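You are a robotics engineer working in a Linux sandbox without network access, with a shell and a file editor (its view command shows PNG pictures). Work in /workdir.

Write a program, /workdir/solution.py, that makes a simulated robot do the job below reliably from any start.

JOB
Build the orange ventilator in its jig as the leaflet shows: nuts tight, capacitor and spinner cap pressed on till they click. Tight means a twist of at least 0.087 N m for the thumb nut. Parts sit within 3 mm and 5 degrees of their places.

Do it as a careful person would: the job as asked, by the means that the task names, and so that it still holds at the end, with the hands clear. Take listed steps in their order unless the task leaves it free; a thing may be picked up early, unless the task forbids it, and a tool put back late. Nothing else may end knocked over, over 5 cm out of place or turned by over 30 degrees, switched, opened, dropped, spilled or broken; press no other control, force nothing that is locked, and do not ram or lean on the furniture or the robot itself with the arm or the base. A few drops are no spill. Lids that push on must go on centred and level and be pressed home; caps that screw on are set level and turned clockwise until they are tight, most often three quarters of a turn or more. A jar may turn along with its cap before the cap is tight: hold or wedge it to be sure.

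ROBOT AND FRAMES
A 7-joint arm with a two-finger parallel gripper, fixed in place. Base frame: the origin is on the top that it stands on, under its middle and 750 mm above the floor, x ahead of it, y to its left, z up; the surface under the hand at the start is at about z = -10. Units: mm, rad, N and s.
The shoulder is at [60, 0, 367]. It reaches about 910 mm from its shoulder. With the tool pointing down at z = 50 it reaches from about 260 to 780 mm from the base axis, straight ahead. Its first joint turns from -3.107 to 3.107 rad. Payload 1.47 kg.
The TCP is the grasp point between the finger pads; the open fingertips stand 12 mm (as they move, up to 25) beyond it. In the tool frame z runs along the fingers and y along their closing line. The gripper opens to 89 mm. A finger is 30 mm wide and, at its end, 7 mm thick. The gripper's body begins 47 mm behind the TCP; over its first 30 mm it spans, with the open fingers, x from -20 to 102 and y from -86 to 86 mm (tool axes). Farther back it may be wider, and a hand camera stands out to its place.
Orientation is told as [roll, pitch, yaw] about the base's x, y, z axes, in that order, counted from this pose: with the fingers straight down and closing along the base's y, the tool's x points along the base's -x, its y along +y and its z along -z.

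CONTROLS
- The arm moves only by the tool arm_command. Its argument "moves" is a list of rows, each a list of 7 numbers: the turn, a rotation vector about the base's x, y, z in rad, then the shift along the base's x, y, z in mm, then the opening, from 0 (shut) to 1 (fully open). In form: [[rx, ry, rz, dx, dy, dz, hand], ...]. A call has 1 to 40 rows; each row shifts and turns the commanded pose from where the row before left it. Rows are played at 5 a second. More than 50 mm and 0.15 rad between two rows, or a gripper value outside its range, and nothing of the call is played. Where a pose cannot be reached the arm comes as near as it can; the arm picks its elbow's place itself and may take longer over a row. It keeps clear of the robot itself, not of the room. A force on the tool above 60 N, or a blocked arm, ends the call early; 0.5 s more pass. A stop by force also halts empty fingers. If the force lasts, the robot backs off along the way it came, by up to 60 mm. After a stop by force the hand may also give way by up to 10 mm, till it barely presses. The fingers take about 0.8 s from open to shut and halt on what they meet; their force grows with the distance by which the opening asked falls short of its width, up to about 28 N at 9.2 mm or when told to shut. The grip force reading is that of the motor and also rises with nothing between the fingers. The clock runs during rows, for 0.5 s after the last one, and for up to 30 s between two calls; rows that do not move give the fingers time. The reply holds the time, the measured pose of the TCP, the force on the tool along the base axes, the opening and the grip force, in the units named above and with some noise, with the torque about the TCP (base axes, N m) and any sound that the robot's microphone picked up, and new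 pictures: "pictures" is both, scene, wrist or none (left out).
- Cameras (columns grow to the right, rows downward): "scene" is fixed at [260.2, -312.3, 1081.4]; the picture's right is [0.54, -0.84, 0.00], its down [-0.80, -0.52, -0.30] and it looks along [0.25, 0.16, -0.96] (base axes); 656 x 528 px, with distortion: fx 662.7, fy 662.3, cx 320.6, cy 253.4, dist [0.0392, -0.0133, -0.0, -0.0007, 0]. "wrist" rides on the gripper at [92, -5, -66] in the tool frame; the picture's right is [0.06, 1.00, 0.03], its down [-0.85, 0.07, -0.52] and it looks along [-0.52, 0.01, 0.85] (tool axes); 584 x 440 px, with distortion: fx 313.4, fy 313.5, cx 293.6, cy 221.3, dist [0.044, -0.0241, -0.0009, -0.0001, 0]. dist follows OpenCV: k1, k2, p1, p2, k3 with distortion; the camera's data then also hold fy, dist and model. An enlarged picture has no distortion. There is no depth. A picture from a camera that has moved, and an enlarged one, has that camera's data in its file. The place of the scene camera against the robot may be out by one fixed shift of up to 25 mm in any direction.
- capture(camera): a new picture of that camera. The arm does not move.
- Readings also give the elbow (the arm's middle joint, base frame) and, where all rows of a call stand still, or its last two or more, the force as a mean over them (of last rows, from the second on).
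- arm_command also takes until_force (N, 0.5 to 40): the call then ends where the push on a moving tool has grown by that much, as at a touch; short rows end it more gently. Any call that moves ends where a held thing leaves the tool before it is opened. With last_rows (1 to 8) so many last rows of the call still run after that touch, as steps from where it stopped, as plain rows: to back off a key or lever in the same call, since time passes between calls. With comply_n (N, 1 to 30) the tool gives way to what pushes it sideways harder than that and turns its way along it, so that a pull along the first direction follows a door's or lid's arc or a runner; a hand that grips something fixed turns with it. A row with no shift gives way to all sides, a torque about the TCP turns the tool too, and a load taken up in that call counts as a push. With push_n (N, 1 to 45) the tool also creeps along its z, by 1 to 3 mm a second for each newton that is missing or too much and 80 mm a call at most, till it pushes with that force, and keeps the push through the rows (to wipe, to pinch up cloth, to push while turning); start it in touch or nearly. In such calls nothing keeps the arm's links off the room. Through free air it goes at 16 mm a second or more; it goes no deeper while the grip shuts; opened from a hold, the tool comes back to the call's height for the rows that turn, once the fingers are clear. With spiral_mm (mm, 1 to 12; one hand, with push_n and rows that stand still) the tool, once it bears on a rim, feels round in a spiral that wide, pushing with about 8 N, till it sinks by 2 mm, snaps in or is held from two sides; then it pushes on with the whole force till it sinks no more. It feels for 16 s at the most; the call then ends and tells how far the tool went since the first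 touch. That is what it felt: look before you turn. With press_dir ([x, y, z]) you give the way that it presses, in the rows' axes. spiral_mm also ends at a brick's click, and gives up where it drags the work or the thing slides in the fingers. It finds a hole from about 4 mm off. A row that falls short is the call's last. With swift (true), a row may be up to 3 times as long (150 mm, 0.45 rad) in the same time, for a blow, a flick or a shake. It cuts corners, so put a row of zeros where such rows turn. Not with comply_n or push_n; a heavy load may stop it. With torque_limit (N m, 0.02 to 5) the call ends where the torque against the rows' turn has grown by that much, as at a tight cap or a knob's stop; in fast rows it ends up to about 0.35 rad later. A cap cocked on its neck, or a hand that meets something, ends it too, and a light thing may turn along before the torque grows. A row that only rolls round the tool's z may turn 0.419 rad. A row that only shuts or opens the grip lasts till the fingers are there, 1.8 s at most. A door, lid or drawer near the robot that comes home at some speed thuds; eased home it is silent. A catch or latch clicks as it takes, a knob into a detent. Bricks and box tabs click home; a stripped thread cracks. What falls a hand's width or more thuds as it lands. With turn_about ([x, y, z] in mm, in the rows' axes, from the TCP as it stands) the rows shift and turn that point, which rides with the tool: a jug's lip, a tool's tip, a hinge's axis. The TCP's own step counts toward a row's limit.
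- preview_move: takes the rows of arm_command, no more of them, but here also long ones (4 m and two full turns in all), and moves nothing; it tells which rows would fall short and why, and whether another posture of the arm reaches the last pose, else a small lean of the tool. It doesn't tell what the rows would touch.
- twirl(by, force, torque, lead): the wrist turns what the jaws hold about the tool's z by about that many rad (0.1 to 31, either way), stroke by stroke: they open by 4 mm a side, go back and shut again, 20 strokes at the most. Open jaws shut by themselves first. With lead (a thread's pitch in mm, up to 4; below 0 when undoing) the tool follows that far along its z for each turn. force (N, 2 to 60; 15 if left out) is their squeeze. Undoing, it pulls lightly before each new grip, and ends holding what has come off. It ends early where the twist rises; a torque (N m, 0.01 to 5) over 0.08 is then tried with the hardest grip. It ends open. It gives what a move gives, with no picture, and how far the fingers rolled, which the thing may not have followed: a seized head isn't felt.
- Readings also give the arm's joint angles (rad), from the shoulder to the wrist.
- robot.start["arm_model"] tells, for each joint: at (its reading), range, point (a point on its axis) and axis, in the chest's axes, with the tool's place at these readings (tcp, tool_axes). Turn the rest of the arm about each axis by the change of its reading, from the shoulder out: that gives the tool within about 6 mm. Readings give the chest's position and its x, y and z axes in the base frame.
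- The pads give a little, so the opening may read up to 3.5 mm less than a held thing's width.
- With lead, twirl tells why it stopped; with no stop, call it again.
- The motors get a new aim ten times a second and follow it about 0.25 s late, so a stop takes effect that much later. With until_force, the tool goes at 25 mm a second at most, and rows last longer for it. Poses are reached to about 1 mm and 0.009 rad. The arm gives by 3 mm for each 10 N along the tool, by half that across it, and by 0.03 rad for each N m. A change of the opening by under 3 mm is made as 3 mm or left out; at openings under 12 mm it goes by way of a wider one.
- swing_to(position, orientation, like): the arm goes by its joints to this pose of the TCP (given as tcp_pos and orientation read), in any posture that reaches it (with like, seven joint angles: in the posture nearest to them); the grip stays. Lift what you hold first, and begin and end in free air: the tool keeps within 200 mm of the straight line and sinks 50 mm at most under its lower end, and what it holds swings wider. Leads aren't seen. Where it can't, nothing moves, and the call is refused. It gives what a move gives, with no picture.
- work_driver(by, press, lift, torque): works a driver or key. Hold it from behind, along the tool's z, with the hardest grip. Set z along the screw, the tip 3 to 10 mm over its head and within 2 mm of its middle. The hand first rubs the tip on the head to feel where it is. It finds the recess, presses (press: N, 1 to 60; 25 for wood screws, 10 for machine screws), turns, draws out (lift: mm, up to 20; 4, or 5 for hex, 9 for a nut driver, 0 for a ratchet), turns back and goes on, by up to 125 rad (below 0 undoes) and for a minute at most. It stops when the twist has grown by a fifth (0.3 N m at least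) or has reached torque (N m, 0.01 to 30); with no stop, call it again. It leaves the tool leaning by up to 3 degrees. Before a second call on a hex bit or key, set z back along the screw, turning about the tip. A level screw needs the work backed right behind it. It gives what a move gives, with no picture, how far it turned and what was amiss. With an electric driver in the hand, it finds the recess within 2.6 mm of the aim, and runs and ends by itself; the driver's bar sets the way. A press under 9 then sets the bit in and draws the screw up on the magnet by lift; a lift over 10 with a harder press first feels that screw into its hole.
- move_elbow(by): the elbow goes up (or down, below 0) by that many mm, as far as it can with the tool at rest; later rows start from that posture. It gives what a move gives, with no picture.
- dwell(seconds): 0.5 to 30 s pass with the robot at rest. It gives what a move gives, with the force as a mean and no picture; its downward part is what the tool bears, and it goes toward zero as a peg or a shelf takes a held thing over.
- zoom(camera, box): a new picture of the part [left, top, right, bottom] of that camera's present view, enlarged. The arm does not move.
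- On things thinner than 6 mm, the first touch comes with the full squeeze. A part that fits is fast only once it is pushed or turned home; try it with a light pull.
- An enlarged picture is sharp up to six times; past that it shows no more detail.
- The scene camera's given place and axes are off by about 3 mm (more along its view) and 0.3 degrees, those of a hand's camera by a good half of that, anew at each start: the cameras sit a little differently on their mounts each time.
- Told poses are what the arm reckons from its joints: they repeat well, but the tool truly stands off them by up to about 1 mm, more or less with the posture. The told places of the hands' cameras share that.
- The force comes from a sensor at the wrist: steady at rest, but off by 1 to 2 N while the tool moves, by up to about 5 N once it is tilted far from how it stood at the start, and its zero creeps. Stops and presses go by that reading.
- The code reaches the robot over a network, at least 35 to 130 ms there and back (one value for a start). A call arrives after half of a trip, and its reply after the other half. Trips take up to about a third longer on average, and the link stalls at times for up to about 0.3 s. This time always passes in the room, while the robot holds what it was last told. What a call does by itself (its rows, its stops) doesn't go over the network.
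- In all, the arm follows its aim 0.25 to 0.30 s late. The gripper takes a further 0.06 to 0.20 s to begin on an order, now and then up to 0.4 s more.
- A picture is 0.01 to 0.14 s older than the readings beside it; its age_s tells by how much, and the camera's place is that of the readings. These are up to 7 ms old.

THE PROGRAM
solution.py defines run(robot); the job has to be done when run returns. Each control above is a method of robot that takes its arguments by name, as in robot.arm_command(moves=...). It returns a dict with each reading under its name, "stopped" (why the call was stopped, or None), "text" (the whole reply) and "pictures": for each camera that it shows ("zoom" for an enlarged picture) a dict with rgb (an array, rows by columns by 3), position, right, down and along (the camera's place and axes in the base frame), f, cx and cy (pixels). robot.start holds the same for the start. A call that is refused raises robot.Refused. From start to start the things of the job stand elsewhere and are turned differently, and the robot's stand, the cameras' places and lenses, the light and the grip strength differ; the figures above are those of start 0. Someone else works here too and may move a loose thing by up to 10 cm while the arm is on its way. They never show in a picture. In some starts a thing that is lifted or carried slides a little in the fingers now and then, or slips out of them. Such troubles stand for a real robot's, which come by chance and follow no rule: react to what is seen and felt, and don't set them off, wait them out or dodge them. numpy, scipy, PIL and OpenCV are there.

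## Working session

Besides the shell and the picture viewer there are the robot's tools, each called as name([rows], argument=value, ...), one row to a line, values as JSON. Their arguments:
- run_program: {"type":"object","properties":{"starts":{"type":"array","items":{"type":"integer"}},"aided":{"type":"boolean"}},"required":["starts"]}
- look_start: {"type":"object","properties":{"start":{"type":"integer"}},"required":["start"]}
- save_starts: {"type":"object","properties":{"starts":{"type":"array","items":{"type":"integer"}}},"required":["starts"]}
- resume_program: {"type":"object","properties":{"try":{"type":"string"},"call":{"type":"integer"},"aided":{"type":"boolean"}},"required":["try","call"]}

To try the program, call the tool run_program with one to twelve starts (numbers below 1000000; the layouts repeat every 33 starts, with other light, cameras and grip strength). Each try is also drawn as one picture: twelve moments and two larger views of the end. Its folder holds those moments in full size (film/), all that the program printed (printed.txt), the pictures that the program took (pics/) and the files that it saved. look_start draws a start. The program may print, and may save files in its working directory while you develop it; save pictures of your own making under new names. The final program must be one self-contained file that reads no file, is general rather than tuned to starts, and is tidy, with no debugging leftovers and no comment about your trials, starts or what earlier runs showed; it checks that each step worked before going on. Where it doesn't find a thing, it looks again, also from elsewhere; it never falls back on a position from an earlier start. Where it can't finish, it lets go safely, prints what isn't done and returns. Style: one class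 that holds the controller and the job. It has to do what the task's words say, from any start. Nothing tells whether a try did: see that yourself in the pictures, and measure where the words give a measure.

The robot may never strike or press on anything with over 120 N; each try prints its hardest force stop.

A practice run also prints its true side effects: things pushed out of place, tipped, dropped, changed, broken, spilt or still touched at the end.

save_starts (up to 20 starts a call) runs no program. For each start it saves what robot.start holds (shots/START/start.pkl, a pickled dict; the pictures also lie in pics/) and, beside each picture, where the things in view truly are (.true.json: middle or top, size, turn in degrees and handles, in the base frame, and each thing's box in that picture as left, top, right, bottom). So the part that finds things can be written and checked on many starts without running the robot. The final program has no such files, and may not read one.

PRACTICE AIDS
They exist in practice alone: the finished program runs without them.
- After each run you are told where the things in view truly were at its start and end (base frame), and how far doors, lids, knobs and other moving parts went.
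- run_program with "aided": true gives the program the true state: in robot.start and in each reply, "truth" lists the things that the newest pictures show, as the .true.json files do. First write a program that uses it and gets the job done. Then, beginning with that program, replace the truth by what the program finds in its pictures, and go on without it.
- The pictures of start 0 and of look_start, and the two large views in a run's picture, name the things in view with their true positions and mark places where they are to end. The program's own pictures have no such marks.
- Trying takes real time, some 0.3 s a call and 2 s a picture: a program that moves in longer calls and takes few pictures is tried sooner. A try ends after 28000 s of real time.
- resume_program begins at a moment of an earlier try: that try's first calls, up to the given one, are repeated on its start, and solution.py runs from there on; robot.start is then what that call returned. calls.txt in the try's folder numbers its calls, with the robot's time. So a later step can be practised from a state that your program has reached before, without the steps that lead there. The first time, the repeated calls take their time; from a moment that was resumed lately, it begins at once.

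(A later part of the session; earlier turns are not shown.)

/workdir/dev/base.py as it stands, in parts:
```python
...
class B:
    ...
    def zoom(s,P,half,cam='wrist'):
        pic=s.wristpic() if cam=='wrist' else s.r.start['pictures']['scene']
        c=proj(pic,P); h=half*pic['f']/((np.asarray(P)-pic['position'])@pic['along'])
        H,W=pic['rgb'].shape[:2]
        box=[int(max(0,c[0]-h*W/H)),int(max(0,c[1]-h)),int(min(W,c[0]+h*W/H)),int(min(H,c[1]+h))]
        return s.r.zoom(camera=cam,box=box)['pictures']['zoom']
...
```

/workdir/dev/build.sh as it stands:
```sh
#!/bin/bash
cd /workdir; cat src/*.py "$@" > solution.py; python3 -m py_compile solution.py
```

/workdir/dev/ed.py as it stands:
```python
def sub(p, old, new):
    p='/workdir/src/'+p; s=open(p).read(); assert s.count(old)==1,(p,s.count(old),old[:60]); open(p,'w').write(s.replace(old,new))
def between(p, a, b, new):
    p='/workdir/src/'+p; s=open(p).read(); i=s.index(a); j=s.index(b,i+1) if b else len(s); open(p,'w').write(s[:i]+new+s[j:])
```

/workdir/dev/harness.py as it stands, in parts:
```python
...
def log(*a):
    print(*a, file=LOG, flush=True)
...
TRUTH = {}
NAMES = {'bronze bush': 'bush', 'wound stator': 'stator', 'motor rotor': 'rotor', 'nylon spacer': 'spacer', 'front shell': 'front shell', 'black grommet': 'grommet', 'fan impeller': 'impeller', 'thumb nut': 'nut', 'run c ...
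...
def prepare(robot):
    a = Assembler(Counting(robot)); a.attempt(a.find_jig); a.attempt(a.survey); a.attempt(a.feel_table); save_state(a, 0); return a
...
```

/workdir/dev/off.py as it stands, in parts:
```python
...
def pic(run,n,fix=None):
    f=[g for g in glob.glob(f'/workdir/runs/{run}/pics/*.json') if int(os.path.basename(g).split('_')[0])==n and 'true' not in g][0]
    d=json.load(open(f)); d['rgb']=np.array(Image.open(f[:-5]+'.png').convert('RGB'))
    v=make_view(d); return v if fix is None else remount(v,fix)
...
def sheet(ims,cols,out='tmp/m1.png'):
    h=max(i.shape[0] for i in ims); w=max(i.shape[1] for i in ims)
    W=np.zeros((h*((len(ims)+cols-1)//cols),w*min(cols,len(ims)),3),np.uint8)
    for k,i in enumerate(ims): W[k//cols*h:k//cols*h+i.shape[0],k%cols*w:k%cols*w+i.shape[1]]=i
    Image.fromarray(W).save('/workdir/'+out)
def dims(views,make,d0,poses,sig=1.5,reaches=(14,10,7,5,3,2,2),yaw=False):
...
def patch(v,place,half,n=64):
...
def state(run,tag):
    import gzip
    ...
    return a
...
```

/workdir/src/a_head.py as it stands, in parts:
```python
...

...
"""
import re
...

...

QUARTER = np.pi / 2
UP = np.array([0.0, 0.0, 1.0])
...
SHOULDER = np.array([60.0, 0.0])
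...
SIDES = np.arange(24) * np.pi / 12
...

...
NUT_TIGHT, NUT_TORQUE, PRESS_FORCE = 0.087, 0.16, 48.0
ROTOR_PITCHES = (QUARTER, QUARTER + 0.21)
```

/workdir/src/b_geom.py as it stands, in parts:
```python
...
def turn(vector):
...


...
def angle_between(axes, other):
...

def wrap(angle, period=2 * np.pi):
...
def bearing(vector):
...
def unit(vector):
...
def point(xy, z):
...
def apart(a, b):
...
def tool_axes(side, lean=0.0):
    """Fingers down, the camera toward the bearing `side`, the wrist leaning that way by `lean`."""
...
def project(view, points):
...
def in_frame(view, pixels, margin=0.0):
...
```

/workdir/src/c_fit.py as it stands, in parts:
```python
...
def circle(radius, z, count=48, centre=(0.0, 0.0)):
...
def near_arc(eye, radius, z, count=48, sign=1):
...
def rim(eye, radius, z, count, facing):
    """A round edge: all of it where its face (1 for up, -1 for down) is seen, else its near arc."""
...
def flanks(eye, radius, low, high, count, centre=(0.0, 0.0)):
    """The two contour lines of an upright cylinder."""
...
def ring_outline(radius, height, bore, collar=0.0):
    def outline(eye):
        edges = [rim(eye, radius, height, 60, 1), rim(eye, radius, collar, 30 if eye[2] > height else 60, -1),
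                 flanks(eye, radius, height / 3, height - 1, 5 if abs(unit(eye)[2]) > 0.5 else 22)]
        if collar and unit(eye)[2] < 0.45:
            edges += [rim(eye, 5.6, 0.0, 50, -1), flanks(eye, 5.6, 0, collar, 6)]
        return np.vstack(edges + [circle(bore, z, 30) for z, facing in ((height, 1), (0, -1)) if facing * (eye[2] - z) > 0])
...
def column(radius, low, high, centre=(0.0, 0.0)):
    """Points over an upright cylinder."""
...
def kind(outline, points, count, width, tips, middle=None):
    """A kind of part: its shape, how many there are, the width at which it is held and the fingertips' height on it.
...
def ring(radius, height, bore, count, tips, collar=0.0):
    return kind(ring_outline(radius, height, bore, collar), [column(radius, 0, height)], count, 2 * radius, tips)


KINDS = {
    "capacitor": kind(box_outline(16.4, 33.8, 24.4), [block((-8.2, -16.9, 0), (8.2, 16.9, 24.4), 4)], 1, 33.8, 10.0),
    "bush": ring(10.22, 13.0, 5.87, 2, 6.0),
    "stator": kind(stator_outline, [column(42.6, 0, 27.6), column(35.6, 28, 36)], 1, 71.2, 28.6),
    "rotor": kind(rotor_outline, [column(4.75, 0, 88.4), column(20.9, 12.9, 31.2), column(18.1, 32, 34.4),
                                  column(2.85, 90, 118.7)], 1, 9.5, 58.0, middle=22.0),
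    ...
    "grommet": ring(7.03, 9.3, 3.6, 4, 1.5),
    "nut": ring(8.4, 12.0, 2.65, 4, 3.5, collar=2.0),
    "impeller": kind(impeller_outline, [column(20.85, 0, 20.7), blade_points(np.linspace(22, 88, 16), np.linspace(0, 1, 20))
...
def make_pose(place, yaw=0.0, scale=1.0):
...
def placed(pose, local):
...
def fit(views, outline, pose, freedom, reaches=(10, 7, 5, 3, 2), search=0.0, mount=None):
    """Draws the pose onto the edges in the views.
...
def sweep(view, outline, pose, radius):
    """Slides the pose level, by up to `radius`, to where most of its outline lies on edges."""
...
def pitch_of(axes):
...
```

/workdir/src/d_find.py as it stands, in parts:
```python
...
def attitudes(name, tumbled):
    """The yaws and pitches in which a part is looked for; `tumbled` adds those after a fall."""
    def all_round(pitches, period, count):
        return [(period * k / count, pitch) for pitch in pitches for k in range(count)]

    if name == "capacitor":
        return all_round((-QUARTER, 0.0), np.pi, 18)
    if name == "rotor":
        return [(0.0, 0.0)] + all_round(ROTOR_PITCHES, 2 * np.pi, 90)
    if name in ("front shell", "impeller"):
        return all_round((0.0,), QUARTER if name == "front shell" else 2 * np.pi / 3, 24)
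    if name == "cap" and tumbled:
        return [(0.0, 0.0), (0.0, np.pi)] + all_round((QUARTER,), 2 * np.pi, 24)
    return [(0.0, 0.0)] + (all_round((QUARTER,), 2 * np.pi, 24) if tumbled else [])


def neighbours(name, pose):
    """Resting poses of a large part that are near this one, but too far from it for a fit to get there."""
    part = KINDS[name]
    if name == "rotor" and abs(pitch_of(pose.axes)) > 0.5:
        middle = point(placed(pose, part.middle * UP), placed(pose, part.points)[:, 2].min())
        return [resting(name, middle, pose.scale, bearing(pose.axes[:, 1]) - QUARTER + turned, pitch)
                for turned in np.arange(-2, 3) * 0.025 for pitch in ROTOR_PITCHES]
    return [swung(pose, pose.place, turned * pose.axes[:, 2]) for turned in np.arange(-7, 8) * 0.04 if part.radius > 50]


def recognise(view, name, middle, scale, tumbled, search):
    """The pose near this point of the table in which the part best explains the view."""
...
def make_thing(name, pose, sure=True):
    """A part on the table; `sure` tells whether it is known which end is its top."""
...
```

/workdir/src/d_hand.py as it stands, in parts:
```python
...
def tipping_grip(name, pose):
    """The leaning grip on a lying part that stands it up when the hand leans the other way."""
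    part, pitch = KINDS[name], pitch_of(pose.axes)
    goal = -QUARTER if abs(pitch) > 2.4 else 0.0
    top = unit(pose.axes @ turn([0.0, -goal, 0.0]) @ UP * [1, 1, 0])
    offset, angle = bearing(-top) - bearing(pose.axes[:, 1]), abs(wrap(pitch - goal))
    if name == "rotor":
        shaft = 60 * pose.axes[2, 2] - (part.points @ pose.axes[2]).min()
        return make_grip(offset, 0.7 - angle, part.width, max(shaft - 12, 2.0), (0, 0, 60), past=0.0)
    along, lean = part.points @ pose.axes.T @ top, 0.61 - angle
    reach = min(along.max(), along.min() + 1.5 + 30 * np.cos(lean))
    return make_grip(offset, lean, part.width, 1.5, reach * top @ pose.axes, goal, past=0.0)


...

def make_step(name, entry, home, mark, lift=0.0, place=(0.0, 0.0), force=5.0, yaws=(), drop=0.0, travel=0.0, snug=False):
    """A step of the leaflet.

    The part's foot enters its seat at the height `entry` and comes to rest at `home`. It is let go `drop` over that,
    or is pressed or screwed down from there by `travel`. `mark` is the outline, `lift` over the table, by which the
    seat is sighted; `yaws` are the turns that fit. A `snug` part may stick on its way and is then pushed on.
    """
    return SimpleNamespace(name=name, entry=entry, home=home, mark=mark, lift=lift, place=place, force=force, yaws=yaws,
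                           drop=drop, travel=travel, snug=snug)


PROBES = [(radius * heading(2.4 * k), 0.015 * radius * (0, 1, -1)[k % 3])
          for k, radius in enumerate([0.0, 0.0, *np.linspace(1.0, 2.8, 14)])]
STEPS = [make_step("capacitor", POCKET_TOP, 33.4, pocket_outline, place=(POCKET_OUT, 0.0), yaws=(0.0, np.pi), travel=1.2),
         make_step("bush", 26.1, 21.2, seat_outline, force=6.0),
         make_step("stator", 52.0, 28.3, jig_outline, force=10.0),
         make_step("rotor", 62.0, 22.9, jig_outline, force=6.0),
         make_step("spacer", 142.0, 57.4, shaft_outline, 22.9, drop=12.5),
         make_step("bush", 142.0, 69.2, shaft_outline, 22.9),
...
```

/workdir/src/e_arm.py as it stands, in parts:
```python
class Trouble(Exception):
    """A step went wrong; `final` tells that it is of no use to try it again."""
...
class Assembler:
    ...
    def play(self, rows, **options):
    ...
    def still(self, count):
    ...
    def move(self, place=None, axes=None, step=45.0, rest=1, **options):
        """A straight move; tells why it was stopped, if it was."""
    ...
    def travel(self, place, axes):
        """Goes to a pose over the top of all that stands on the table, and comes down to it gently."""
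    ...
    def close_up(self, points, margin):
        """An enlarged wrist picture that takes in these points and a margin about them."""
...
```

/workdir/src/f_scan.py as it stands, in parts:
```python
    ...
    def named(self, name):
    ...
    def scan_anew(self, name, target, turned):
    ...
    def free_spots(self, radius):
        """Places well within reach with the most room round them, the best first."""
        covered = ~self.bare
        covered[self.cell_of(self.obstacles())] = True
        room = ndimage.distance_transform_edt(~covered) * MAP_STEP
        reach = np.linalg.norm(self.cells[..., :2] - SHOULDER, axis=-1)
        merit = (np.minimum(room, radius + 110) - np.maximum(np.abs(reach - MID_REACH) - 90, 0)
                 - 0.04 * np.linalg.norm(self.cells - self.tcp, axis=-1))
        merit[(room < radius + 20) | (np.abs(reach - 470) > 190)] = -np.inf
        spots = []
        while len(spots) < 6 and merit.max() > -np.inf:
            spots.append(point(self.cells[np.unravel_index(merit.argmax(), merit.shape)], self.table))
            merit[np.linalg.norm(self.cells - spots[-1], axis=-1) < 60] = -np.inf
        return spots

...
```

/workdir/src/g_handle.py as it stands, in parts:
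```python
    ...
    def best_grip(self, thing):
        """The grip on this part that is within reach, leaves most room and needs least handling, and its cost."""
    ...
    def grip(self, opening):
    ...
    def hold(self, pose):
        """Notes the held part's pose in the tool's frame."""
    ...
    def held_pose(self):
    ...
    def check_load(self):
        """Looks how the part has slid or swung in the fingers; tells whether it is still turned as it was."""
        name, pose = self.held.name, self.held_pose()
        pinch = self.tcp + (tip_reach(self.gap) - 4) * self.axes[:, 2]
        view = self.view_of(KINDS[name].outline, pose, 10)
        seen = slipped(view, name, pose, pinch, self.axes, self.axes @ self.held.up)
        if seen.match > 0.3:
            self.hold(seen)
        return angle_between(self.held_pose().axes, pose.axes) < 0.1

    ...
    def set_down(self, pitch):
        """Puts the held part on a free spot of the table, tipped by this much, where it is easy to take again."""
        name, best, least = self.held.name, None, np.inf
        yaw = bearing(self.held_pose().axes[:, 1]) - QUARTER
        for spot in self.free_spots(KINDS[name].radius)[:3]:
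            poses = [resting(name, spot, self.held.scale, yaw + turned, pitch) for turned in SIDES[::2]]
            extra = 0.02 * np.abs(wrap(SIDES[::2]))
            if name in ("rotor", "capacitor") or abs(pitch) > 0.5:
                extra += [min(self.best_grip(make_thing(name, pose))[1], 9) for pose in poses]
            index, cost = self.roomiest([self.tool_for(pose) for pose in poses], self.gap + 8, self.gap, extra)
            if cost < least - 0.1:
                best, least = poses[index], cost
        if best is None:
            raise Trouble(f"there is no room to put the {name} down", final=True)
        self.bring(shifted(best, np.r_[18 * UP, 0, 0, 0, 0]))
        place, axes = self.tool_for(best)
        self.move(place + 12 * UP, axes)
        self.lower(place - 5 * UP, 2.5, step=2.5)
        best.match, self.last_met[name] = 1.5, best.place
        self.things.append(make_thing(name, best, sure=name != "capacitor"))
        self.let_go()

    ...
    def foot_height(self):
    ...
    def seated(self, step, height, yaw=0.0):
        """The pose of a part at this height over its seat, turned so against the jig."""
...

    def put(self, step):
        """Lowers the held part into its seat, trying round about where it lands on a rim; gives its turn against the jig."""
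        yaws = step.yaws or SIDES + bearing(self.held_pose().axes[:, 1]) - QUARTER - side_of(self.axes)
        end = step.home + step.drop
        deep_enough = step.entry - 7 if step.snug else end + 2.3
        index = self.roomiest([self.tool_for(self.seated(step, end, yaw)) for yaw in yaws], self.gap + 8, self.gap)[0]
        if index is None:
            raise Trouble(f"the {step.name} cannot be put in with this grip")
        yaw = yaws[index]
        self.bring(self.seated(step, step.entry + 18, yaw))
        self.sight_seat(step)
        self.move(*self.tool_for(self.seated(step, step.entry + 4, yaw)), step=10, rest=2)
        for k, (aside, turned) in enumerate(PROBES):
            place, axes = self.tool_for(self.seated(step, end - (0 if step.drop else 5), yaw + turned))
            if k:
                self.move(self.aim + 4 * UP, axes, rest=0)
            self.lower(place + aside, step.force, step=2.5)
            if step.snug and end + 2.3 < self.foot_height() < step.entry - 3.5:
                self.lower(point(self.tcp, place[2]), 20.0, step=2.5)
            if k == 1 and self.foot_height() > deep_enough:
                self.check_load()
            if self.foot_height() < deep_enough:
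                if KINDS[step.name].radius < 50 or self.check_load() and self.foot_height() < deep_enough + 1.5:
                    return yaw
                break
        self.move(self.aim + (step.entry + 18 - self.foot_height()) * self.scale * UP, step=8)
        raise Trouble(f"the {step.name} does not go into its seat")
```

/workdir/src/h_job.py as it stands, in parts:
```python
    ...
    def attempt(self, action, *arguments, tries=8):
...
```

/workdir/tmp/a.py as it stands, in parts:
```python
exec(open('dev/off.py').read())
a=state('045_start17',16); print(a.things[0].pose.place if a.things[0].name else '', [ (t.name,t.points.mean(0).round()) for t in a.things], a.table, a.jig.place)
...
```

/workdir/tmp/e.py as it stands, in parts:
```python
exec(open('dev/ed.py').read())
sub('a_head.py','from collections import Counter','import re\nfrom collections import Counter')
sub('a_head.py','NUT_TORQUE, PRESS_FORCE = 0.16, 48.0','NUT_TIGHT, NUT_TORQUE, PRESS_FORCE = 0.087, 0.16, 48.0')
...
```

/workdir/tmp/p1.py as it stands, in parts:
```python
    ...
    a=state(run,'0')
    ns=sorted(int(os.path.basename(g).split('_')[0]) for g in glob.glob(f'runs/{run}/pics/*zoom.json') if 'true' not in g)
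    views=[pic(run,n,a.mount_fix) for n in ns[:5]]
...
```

```bash
cd /workdir && python3 - <<'P'
exec(open('dev/off.py').read())
run='045_start19'; a=state(run,14)
c=np.array([450.0,73.05,7.0])
L=[]
for f in glob.glob(f'runs/{run}/pics/*zoom.json'):
    k=int(os.path.basename(f).split('_')[0])
    if k<600: continue
    v=pic(run,k,a.mount_fix)
    if in_frame(v,project(v,c),30): L.append((k,v,v.focal[0]/np.linalg.norm(v.eye-c)))
L.sort(key=lambda x:x[0]); print([(k,round(s,1)) for k,v,s in L])
best=[x for x in L if x[2]>5]
def make(r,h,cr,ch):
    def outline(eye):
        return np.vstack([rim(eye,r,h,60,1),rim(eye,r,ch,60,-1),flanks(eye,r,4,11,14),rim(eye,cr,0,50,-1),flanks(eye,cr,0,2,5)])
    return outline
poses=[]
for k,v,s in best:
    cand=[]
    for yaw in np.arange(0,6.28,.05):
        p=make_pose(c,yaw,a.scale); p.axes=p.axes@turn([0,.87,0]); p.place=c-6.5*p.axes[:,2]
        cand.append(sweep(v,make(8.4,12,5.6,2),p,3))
    poses.append(max(cand,key=lambda p:p.match)); print(k,poses[-1].match,poses[-1].place)
ims=dims([v for k,v,s in best],make,[8.4,12,5.6,2],poses,yaw=True)
ims+= [patch(v,c,20,285) for k,v,s in L if s<5][:9]
sheet(ims,4)
P
```

```text
[(649, np.float64(8.7)), (653, np.float64(12.9)), (661, np.float64(2.8)), (668, np.float64(2.8)), (673, np.float64(2.9)), (686, np.float64(2.8)), (700, np.float64(2.6)), (707, np.float64(9.1)), (713, np.float64(2.9)), (721, np.float64(2.9)), (727, np.float64(2.9)), (738, np.float64(2.8)), (752, np.float64(2.6)), (759, np.float64(9.1)), (765, np.float64(2.8)), (773, np.float64(2.9)), (779, np.float64(2.8)), (792, np.float64(2.8)), (806, np.float64(2.6)), (811, np.float64(2.5)), (835, np.float64(2.5)), (839, np.float64(2.8)), (852, np.float64(2.5)), (866, np.float64(2.6)), (874, np.float64(9.1)), (880, np.float64(2.8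)), (888, np.float64(2.8)), (893, np.float64(2.9)), (904, np.float64(2.8)), (917, np.float64(2.6)), (922, np.float64(2.5)), (948, np.float64(2.5)), (952, np.float64(2.9)), (966, np.float64(2.4)), (980, np.float64(2.6)), (1010, np.float64(2.5))]
649 0.42690107226371765 [448.9   72.95   2.81]
653 0.39130929112434387 [448.87  72.9    2.81]
707 0.6370136141777039 [454.85  75.16   2.81]
759 0.6385327577590942 [455.11  75.01   2.81]
874 0.6334094405174255 [454.88  74.96   2.81]
dims [ 8.05 12.3   5.59  2.89] shifts [ 0.8 -0.6  4.9 -0.1  0.2 -2.7  0.4 -0.2  0.5  0.3 -0.1  0.5  0.4 -0.   0.5] inliers 0.87
```

View /workdir/tmp/m1.png

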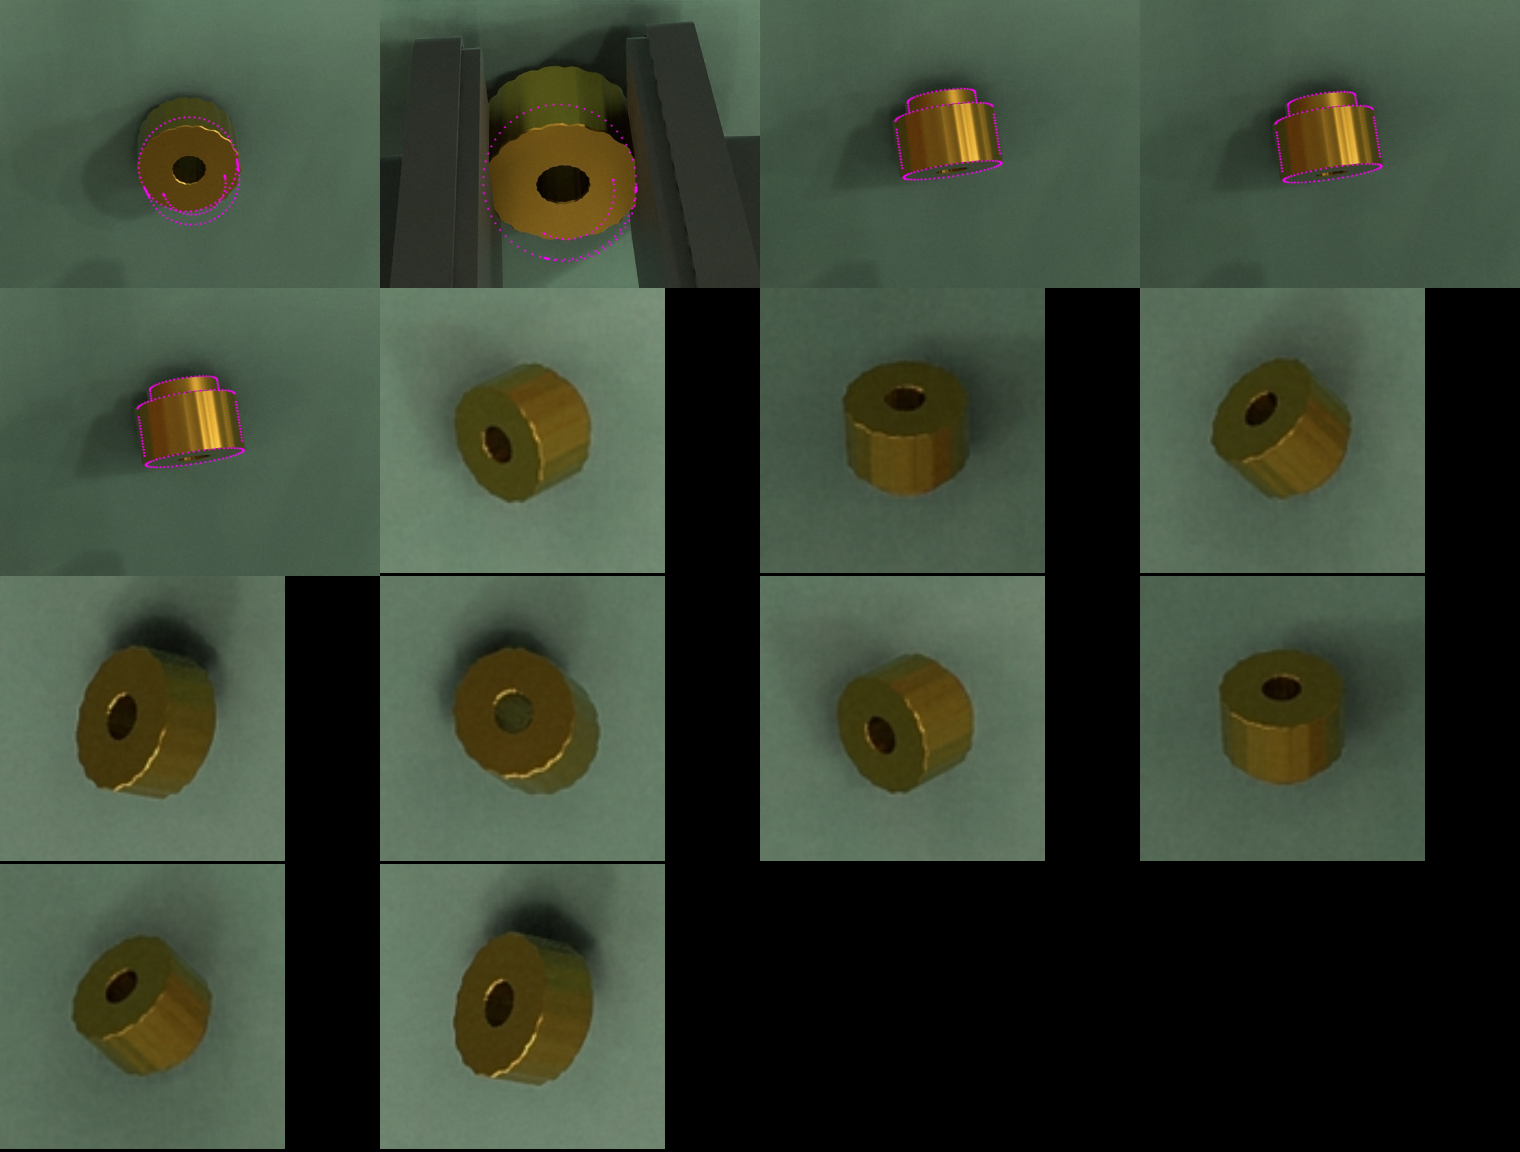

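```bash
cd /workdir && python3 - <<'P'
exec(open('dev/off.py').read())
run='045_start19'; a=state(run,14)
c=np.array([450.0,73.05,7.0])
def make(r,h,cr,ch,b):
    def outline(eye):
        e=[rim(eye,r,h,60,1),near_arc(eye,r,ch,60),flanks(eye,r,4,11,14),circle(b,h,20)]
        if unit(eye)[2]<.45: e+=[rim(eye,cr,0,50,-1),flanks(eye,cr,0,2,5)]
        return np.vstack(e)
    return outline
V=[pic(run,k,a.mount_fix) for k in (649,653,707,759)]
poses=[make_pose([457.25,75.06,a.table],0,a.scale),make_pose([456.79,75.6,a.table],0,a.scale)]
for v in V[2:]:
    cand=[]
    for yaw in np.arange(0,6.28,.05):
        p=make_pose(c,yaw,a.scale); p.axes=p.axes@turn([0,.87,0]); p.place=c-6.5*p.axes[:,2]; p.place[2]=a.table+4.4
        cand.append(sweep(v,make(8.2,12.3,5.6,2.9,2.65),p,3))
    poses.append(max(cand,key=lambda p:p.match))
ims=dims(V,make,[8.2,12.3,5.6,2.9,2.65],poses,yaw=True)
ims2=dims(V[:2],make,[8.2,12.3,5.6,2.9,2.65],poses[:2],yaw=True)
sheet(ims,4)
P
```

```text
dims [ 8.24 12.29  5.72  2.92  2.69] shifts [ 0.3 -0.  -0.   0.4  0.1 -0.   0.   0.1  0.6 -0.1  0.1  0.5] inliers 0.86
dims [ 8.3  12.12  5.6   2.44  2.71] shifts [ 0.1 -0.  -0.   0.2  0.1  0.2] inliers 0.78
```

View /workdir/tmp/m1.png

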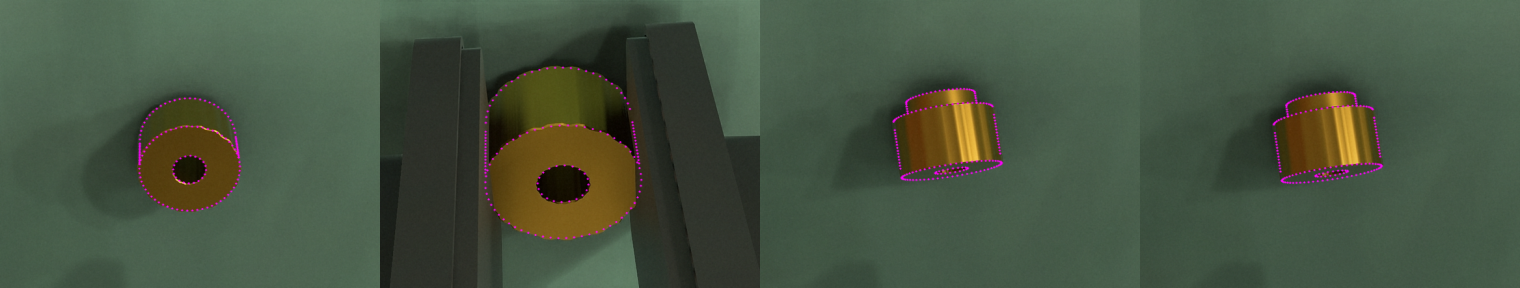

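```bash
cd /workdir && python3 - <<'P'
exec(open('dev/ed.py').read())
sub('a_head.py','ROTOR_PITCHES = (QUARTER, QUARTER + 0.21)\n','ROTOR_PITCHES, NUT_PITCHES = (QUARTER, QUARTER + 0.21), (QUARTER, 0.87)\nCOLLAR = 5.7\n')
sub('c_fit.py','[rim(eye, 5.6, 0.0, 50, -1), flanks(eye, 5.6, 0, collar, 6)]','[rim(eye, COLLAR, 0.0, 50, -1), flanks(eye, COLLAR, 0, collar, 6)]')
sub('c_fit.py','''    return kind(ring_outline(radius, height, bore, collar), [column(radius, 0, height)], count, 2 * radius, tips)''',
'''    points = [column(radius, collar, height)] + [circle(COLLAR, 0.0, 24)[:, :3]] * bool(collar)
    return kind(ring_outline(radius, height, bore, collar), points, count, 2 * radius, tips)''')
sub('c_fit.py','ring(8.4, 12.0, 2.65, 4, 3.5, collar=2.0)','ring(8.3, 12.2, 2.7, 4, 3.5, collar=2.8)')
between('d_find.py','''    if name == "cap" and tumbled:''','''def neighbours''','''    if not tumbled:
        return [(0.0, 0.0)]
    on_end = [(0.0, 0.0)] + [(0.0, np.pi)] * (name in ("cap", "nut"))
    return on_end + all_round(NUT_PITCHES if name == "nut" else (QUARTER,), 2 * np.pi, 24)


''')
sub('d_hand.py','@ top, 0.61 - angle','@ top, -0.61 * angle')
sub('g_handle.py','''        if seen.match > 0.3:
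            self.hold(seen)''','''        if seen.match > 0.3 + 0.3 * min(angle_between(seen.axes, pose.axes), 0.5):
            self.hold(seen)''')
sub('g_handle.py','''    def put(self, step):''','''    def lift_out(self, step):
        self.move(self.aim + (step.entry + 18 - self.foot_height()) * self.scale * UP, step=8)

    def put(self, step):''')
sub('g_handle.py','''        for k, (aside, turned) in enumerate(PROBES):
''','''        for k, (aside, turned) in enumerate(PROBES):
            if step.hidden and k % 8 == 1:
                self.lift_out(step)
                self.check_load()
''')
sub('g_handle.py','if k == 1 and self.foot_height() > deep_enough:','if k == 1 and not step.hidden and self.foot_height() > deep_enough:')
sub('g_handle.py','''        self.move(self.aim + (step.entry + 18 - self.foot_height()) * self.scale * UP, step=8)
        raise Trouble(f"the {step.name} does not go''','''        self.lift_out(step)
        raise Trouble(f"the {step.name} does not go''')
between('d_hand.py','def make_step','PROBES =','''def make_step(name, entry, home, mark, lift=0.0, place=(0.0, 0.0), force=5.0, yaws=(), drop=0.0, travel=0.0, snug=False,
              hidden=False):
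    """A step of the leaflet.

    The part's foot enters its seat at the height `entry` and comes to rest at `home`. It is let go `drop` over that,
    or is pressed or screwed down from there by `travel`. `mark` is the outline, `lift` over the table, by which the
    seat is sighted; `yaws` are the turns that fit. A `snug` part may stick on its way and is then pushed on; a `hidden`
    one has to be lifted out of its seat to be looked at.
    """
    return SimpleNamespace(name=name, entry=entry, home=home, mark=mark, lift=lift, place=place, force=force, yaws=yaws,
                           drop=drop, travel=travel, snug=snug, hidden=hidden)


''')
sub('d_hand.py','22.9, jig_outline, force=6.0)','22.9, jig_outline, force=6.0, hidden=True)')
sub('f_scan.py','''        merit[(room < radius + 20) | (np.abs(reach - 470) > 190)] = -np.inf
''','''        local = ((self.cells - self.jig.place) @ self.jig.axes)[..., :2]
        by_wall = (np.minimum(local - self.bounds[0], self.bounds[1] - local) < 105).any(-1)
        merit[by_wall | (room < radius + 20) | (np.abs(reach - 470) > 190)] = -np.inf
''')
P
python3 - <<'P'
import os; os.chdir('/workdir')
exec(open('dev/off.py').read())
run='045_start19'; a=state(run,14)
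c=np.array([450.0,73.05,7.0])
print((KINDS['nut'].points@turn([0,.87,0])[2]).min())
import time
for k in (661,668,673,686,700,713,721,727,738,752,811,835,852,922,966,980):
    v=pic(run,k,a.mount_fix); t=time.time()
    p=recognise(v,'nut',point(c,a.table),a.scale,True,7)
    print(k,round(p.match,2),round(pitch_of(p.axes),2),placed(p,6.5*UP),round(np.degrees(bearing(p.axes[:,2]))),round(time.time()-t,2))
th=make_thing('nut',p); w,cost=a.best_grip(th); print(w,cost)
a=state('045_start17',15); print(a.bounds,a.free_spots(14))
for r in sorted(glob.glob('runs/0[34]*/state_15.pkl')):
    try:
        a=state(r.split('/')[1],15)
    except Exception as e: print(r,e); continue
    if not hasattr(a,'bounds'): continue
    a.built.append(placed(a.seated(STEPS[15],111.4),column(88,-111,20)))
    S=a.free_spots(14)[:3]
    print(r[5:16],[(s[:2].round().tolist(),round(apart(s,a.jig.place))) for s in S])
P
```

```text
-4.32225166616795
661 0.9 0.87 [450.74  72.93   6.77] -163 0.08
668 0.9 0.87 [450.04  73.3    6.77] -164 0.07
673 0.88 0.87 [450.41  73.06   6.77] -163 0.07
686 0.88 0.87 [451.22  73.6    6.76] -163 0.08
700 0.9 0.87 [450.84  73.31   6.78] -163 0.08
713 0.89 0.87 [451.04  72.44   6.76] -163 0.07
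721 0.88 0.87 [450.32  72.95   6.76] -163 0.07
727 0.89 0.87 [450.57  73.06   6.76] -163 0.07
738 0.86 0.87 [450.84  73.39   6.76] -162 0.08
752 0.89 0.87 [451.09  73.41   6.78] -163 0.08
811 0.87 0.87 [450.64  73.2    6.75] -161 0.08
835 0.9 0.87 [449.85  73.33   6.77] -163 0.08
852 0.8 0.87 [450.95  73.17   6.78] -152 0.08
922 0.87 0.87 [450.63  73.22   6.75] -160 0.08
966 0.86 0.87 [451.2   72.71   6.77] -163 0.08
980 0.89 0.87 [450.83  73.46   6.78] -163 0.08
namespace(offset=1.5707963267948966, lean=-0.5307000000000001, width=16.6, tips=1.5, spot=array([ 9.35, -0.  , 11.08]), pitch=0.0, past=0.0, cost=0.0, aside=0.0) 1.589120364416419
(array([-298., -614.]), array([ inf, 640.])) [array([406.34, 100.19,  -2.07]), array([466.35,  98.54,  -2.07]), array([526.33, 102.89,  -2.07]), array([432.65,  46.35,  -2.07]), array([584.23, 119.22,  -2.07]), array([500.64,  48.74,  -2.07])]
033_start1/ [([312.0, -259.0], 212), ([361.0, -294.0], 213), ([409.0, -330.0], 233)]
033_start2/ [([334.0, -234.0], 212), ([381.0, -275.0], 213), ([435.0, -301.0], 214)]
033_start3/ [([349.0, -223.0], 213), ([380.0, -276.0], 226), ([319.0, -277.0], 270)]
033_start4/ [([315.0, -255.0], 218), ([360.0, -295.0], 217), ([417.0, -322.0], 216)]
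034_start5/ [([348.0, -268.0], 210), ([392.0, -310.0], 211), ([446.0, -338.0], 212)]
034_start6/ [([320.0, -251.0], 211), ([350.0, -305.0], 213), ([383.0, -355.0], 225)]
034_start7/ [([331.0, -238.0], 216), ([377.0, -280.0], 217), ([431.0, -306.0], 219)]
039_start10 [([404.0, 281.0], 211), ([349.0, 252.0], 211), ([352.0, 312.0], 261)]
039_start12 [([314.0, -256.0], 217), ([352.0, -302.0], 217), ([404.0, -338.0], 217)]
039_start18 [([46.0, -539.0], 261), ([482.0, -116.0], 374), ([448.0, -64.0], 404)]
041_start13 [([360.0, -280.0], 216), ([399.0, -326.0], 215), ([449.0, -361.0], 215)]
041_start14 [([412.0, 85.0], 216), ([468.0, 58.0], 215), ([528.0, 49.0], 214)]
045_start10 [([404.0, 280.0], 211), ([346.0, 249.0], 210), ([351.0, 309.0], 258)]
045_start11 [([92.0, -360.0], 212), ([97.0, -420.0], 213), ([43.0, -396.0], 263)]
045_start15 [([439.0, 383.0], 213), ([401.0, 337.0], 213), ([353.0, 299.0], 241)]
045_start16 [([343.0, -225.0], 210), ([388.0, -264.0], 212), ([444.0, -288.0], 211)]
045_start17 [([412.0, 82.0], 216), ([472.0, 81.0], 215), ([532.0, 93.0], 217)]
```

```bash
cd /workdir && python3 - <<'P'
exec(open('dev/ed.py').read())
sub('g_handle.py','''            extra = 0.02 * np.abs(wrap(SIDES[::2]))
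            if name in ("rotor", "capacitor") or abs(pitch) > 0.5:
                extra += [min(self.best_grip(make_thing(name, pose))[1], 9) for pose in poses]
''','''            unlike = poses if name in ("rotor", "capacitor") or abs(pitch) > 0.5 else poses[:1]
            extra = 0.02 * np.abs(wrap(SIDES[::2])) + [min(self.best_grip(make_thing(name, pose))[1], 9) for pose in unlike]
''')
P
cat > dev/t3.py <<'P'
def true_of(a, name, near):
    a.close_up(near, 30); L = TRUTH['last']; L = L['things'] if isinstance(L, dict) else L
    L = [x for x in L if NAMES.get(x['name']) == name]
    return min(L, key=lambda x: np.linalg.norm(x['centre'] - near)) if L else {'tilt': None}
@guarded
def run(robot):
    a = prepare(robot); rng = np.random.default_rng(int(abs(a.jig.place[0] * 100)))
    for name in ['nut', 'cap', 'nut', 'grommet', 'nut', 'cap', 'nut', 'spacer', 'nut', 'bush']:
        log('== STEP', name, name)
        try:
            a.attempt(a.fetch, name)
            spot = a.free_spots(14)[0]; h = rng.uniform(50, 130)
            a.travel(spot + h * UP, tool_axes(bearing(spot[:2] - SHOULDER) + np.pi + rng.uniform(-.5, .5), rng.uniform(0.0, 0.7)))
            a.held = None; a.last_met[name] = spot; a.grip(40.0); a.play(a.still(5))
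            n0 = a.robot.n; seen = []
            take = a.take
            def spy(thing):
                seen.append(round(np.degrees(pitch_of(thing.pose.axes)))); return take(thing)
            a.take = spy
            others = a.named(name); 
            for t in others: t.pose.match -= 1
            a.scan_anew(name, spot, 0.0)
            try: a.attempt(a.fetch, name)
            finally: del a.take
            print(name, f'h{h:.0f}', 'seen', seen, 'true tilt', true_of(a, name, a.held_pose().place)['tilt'], 'calls', n0, a.robot.n - n0, 'others left', sum(any(t is o for t in a.things) for o in others), 'of', len(others))
            a.set_down(0.0)
        except Trouble as t:
            print(name, 'FAILED', t); a.attempt(a.recover)
P
dev/build.sh dev/harness.py dev/t3.py
```

```text
(no output)
```

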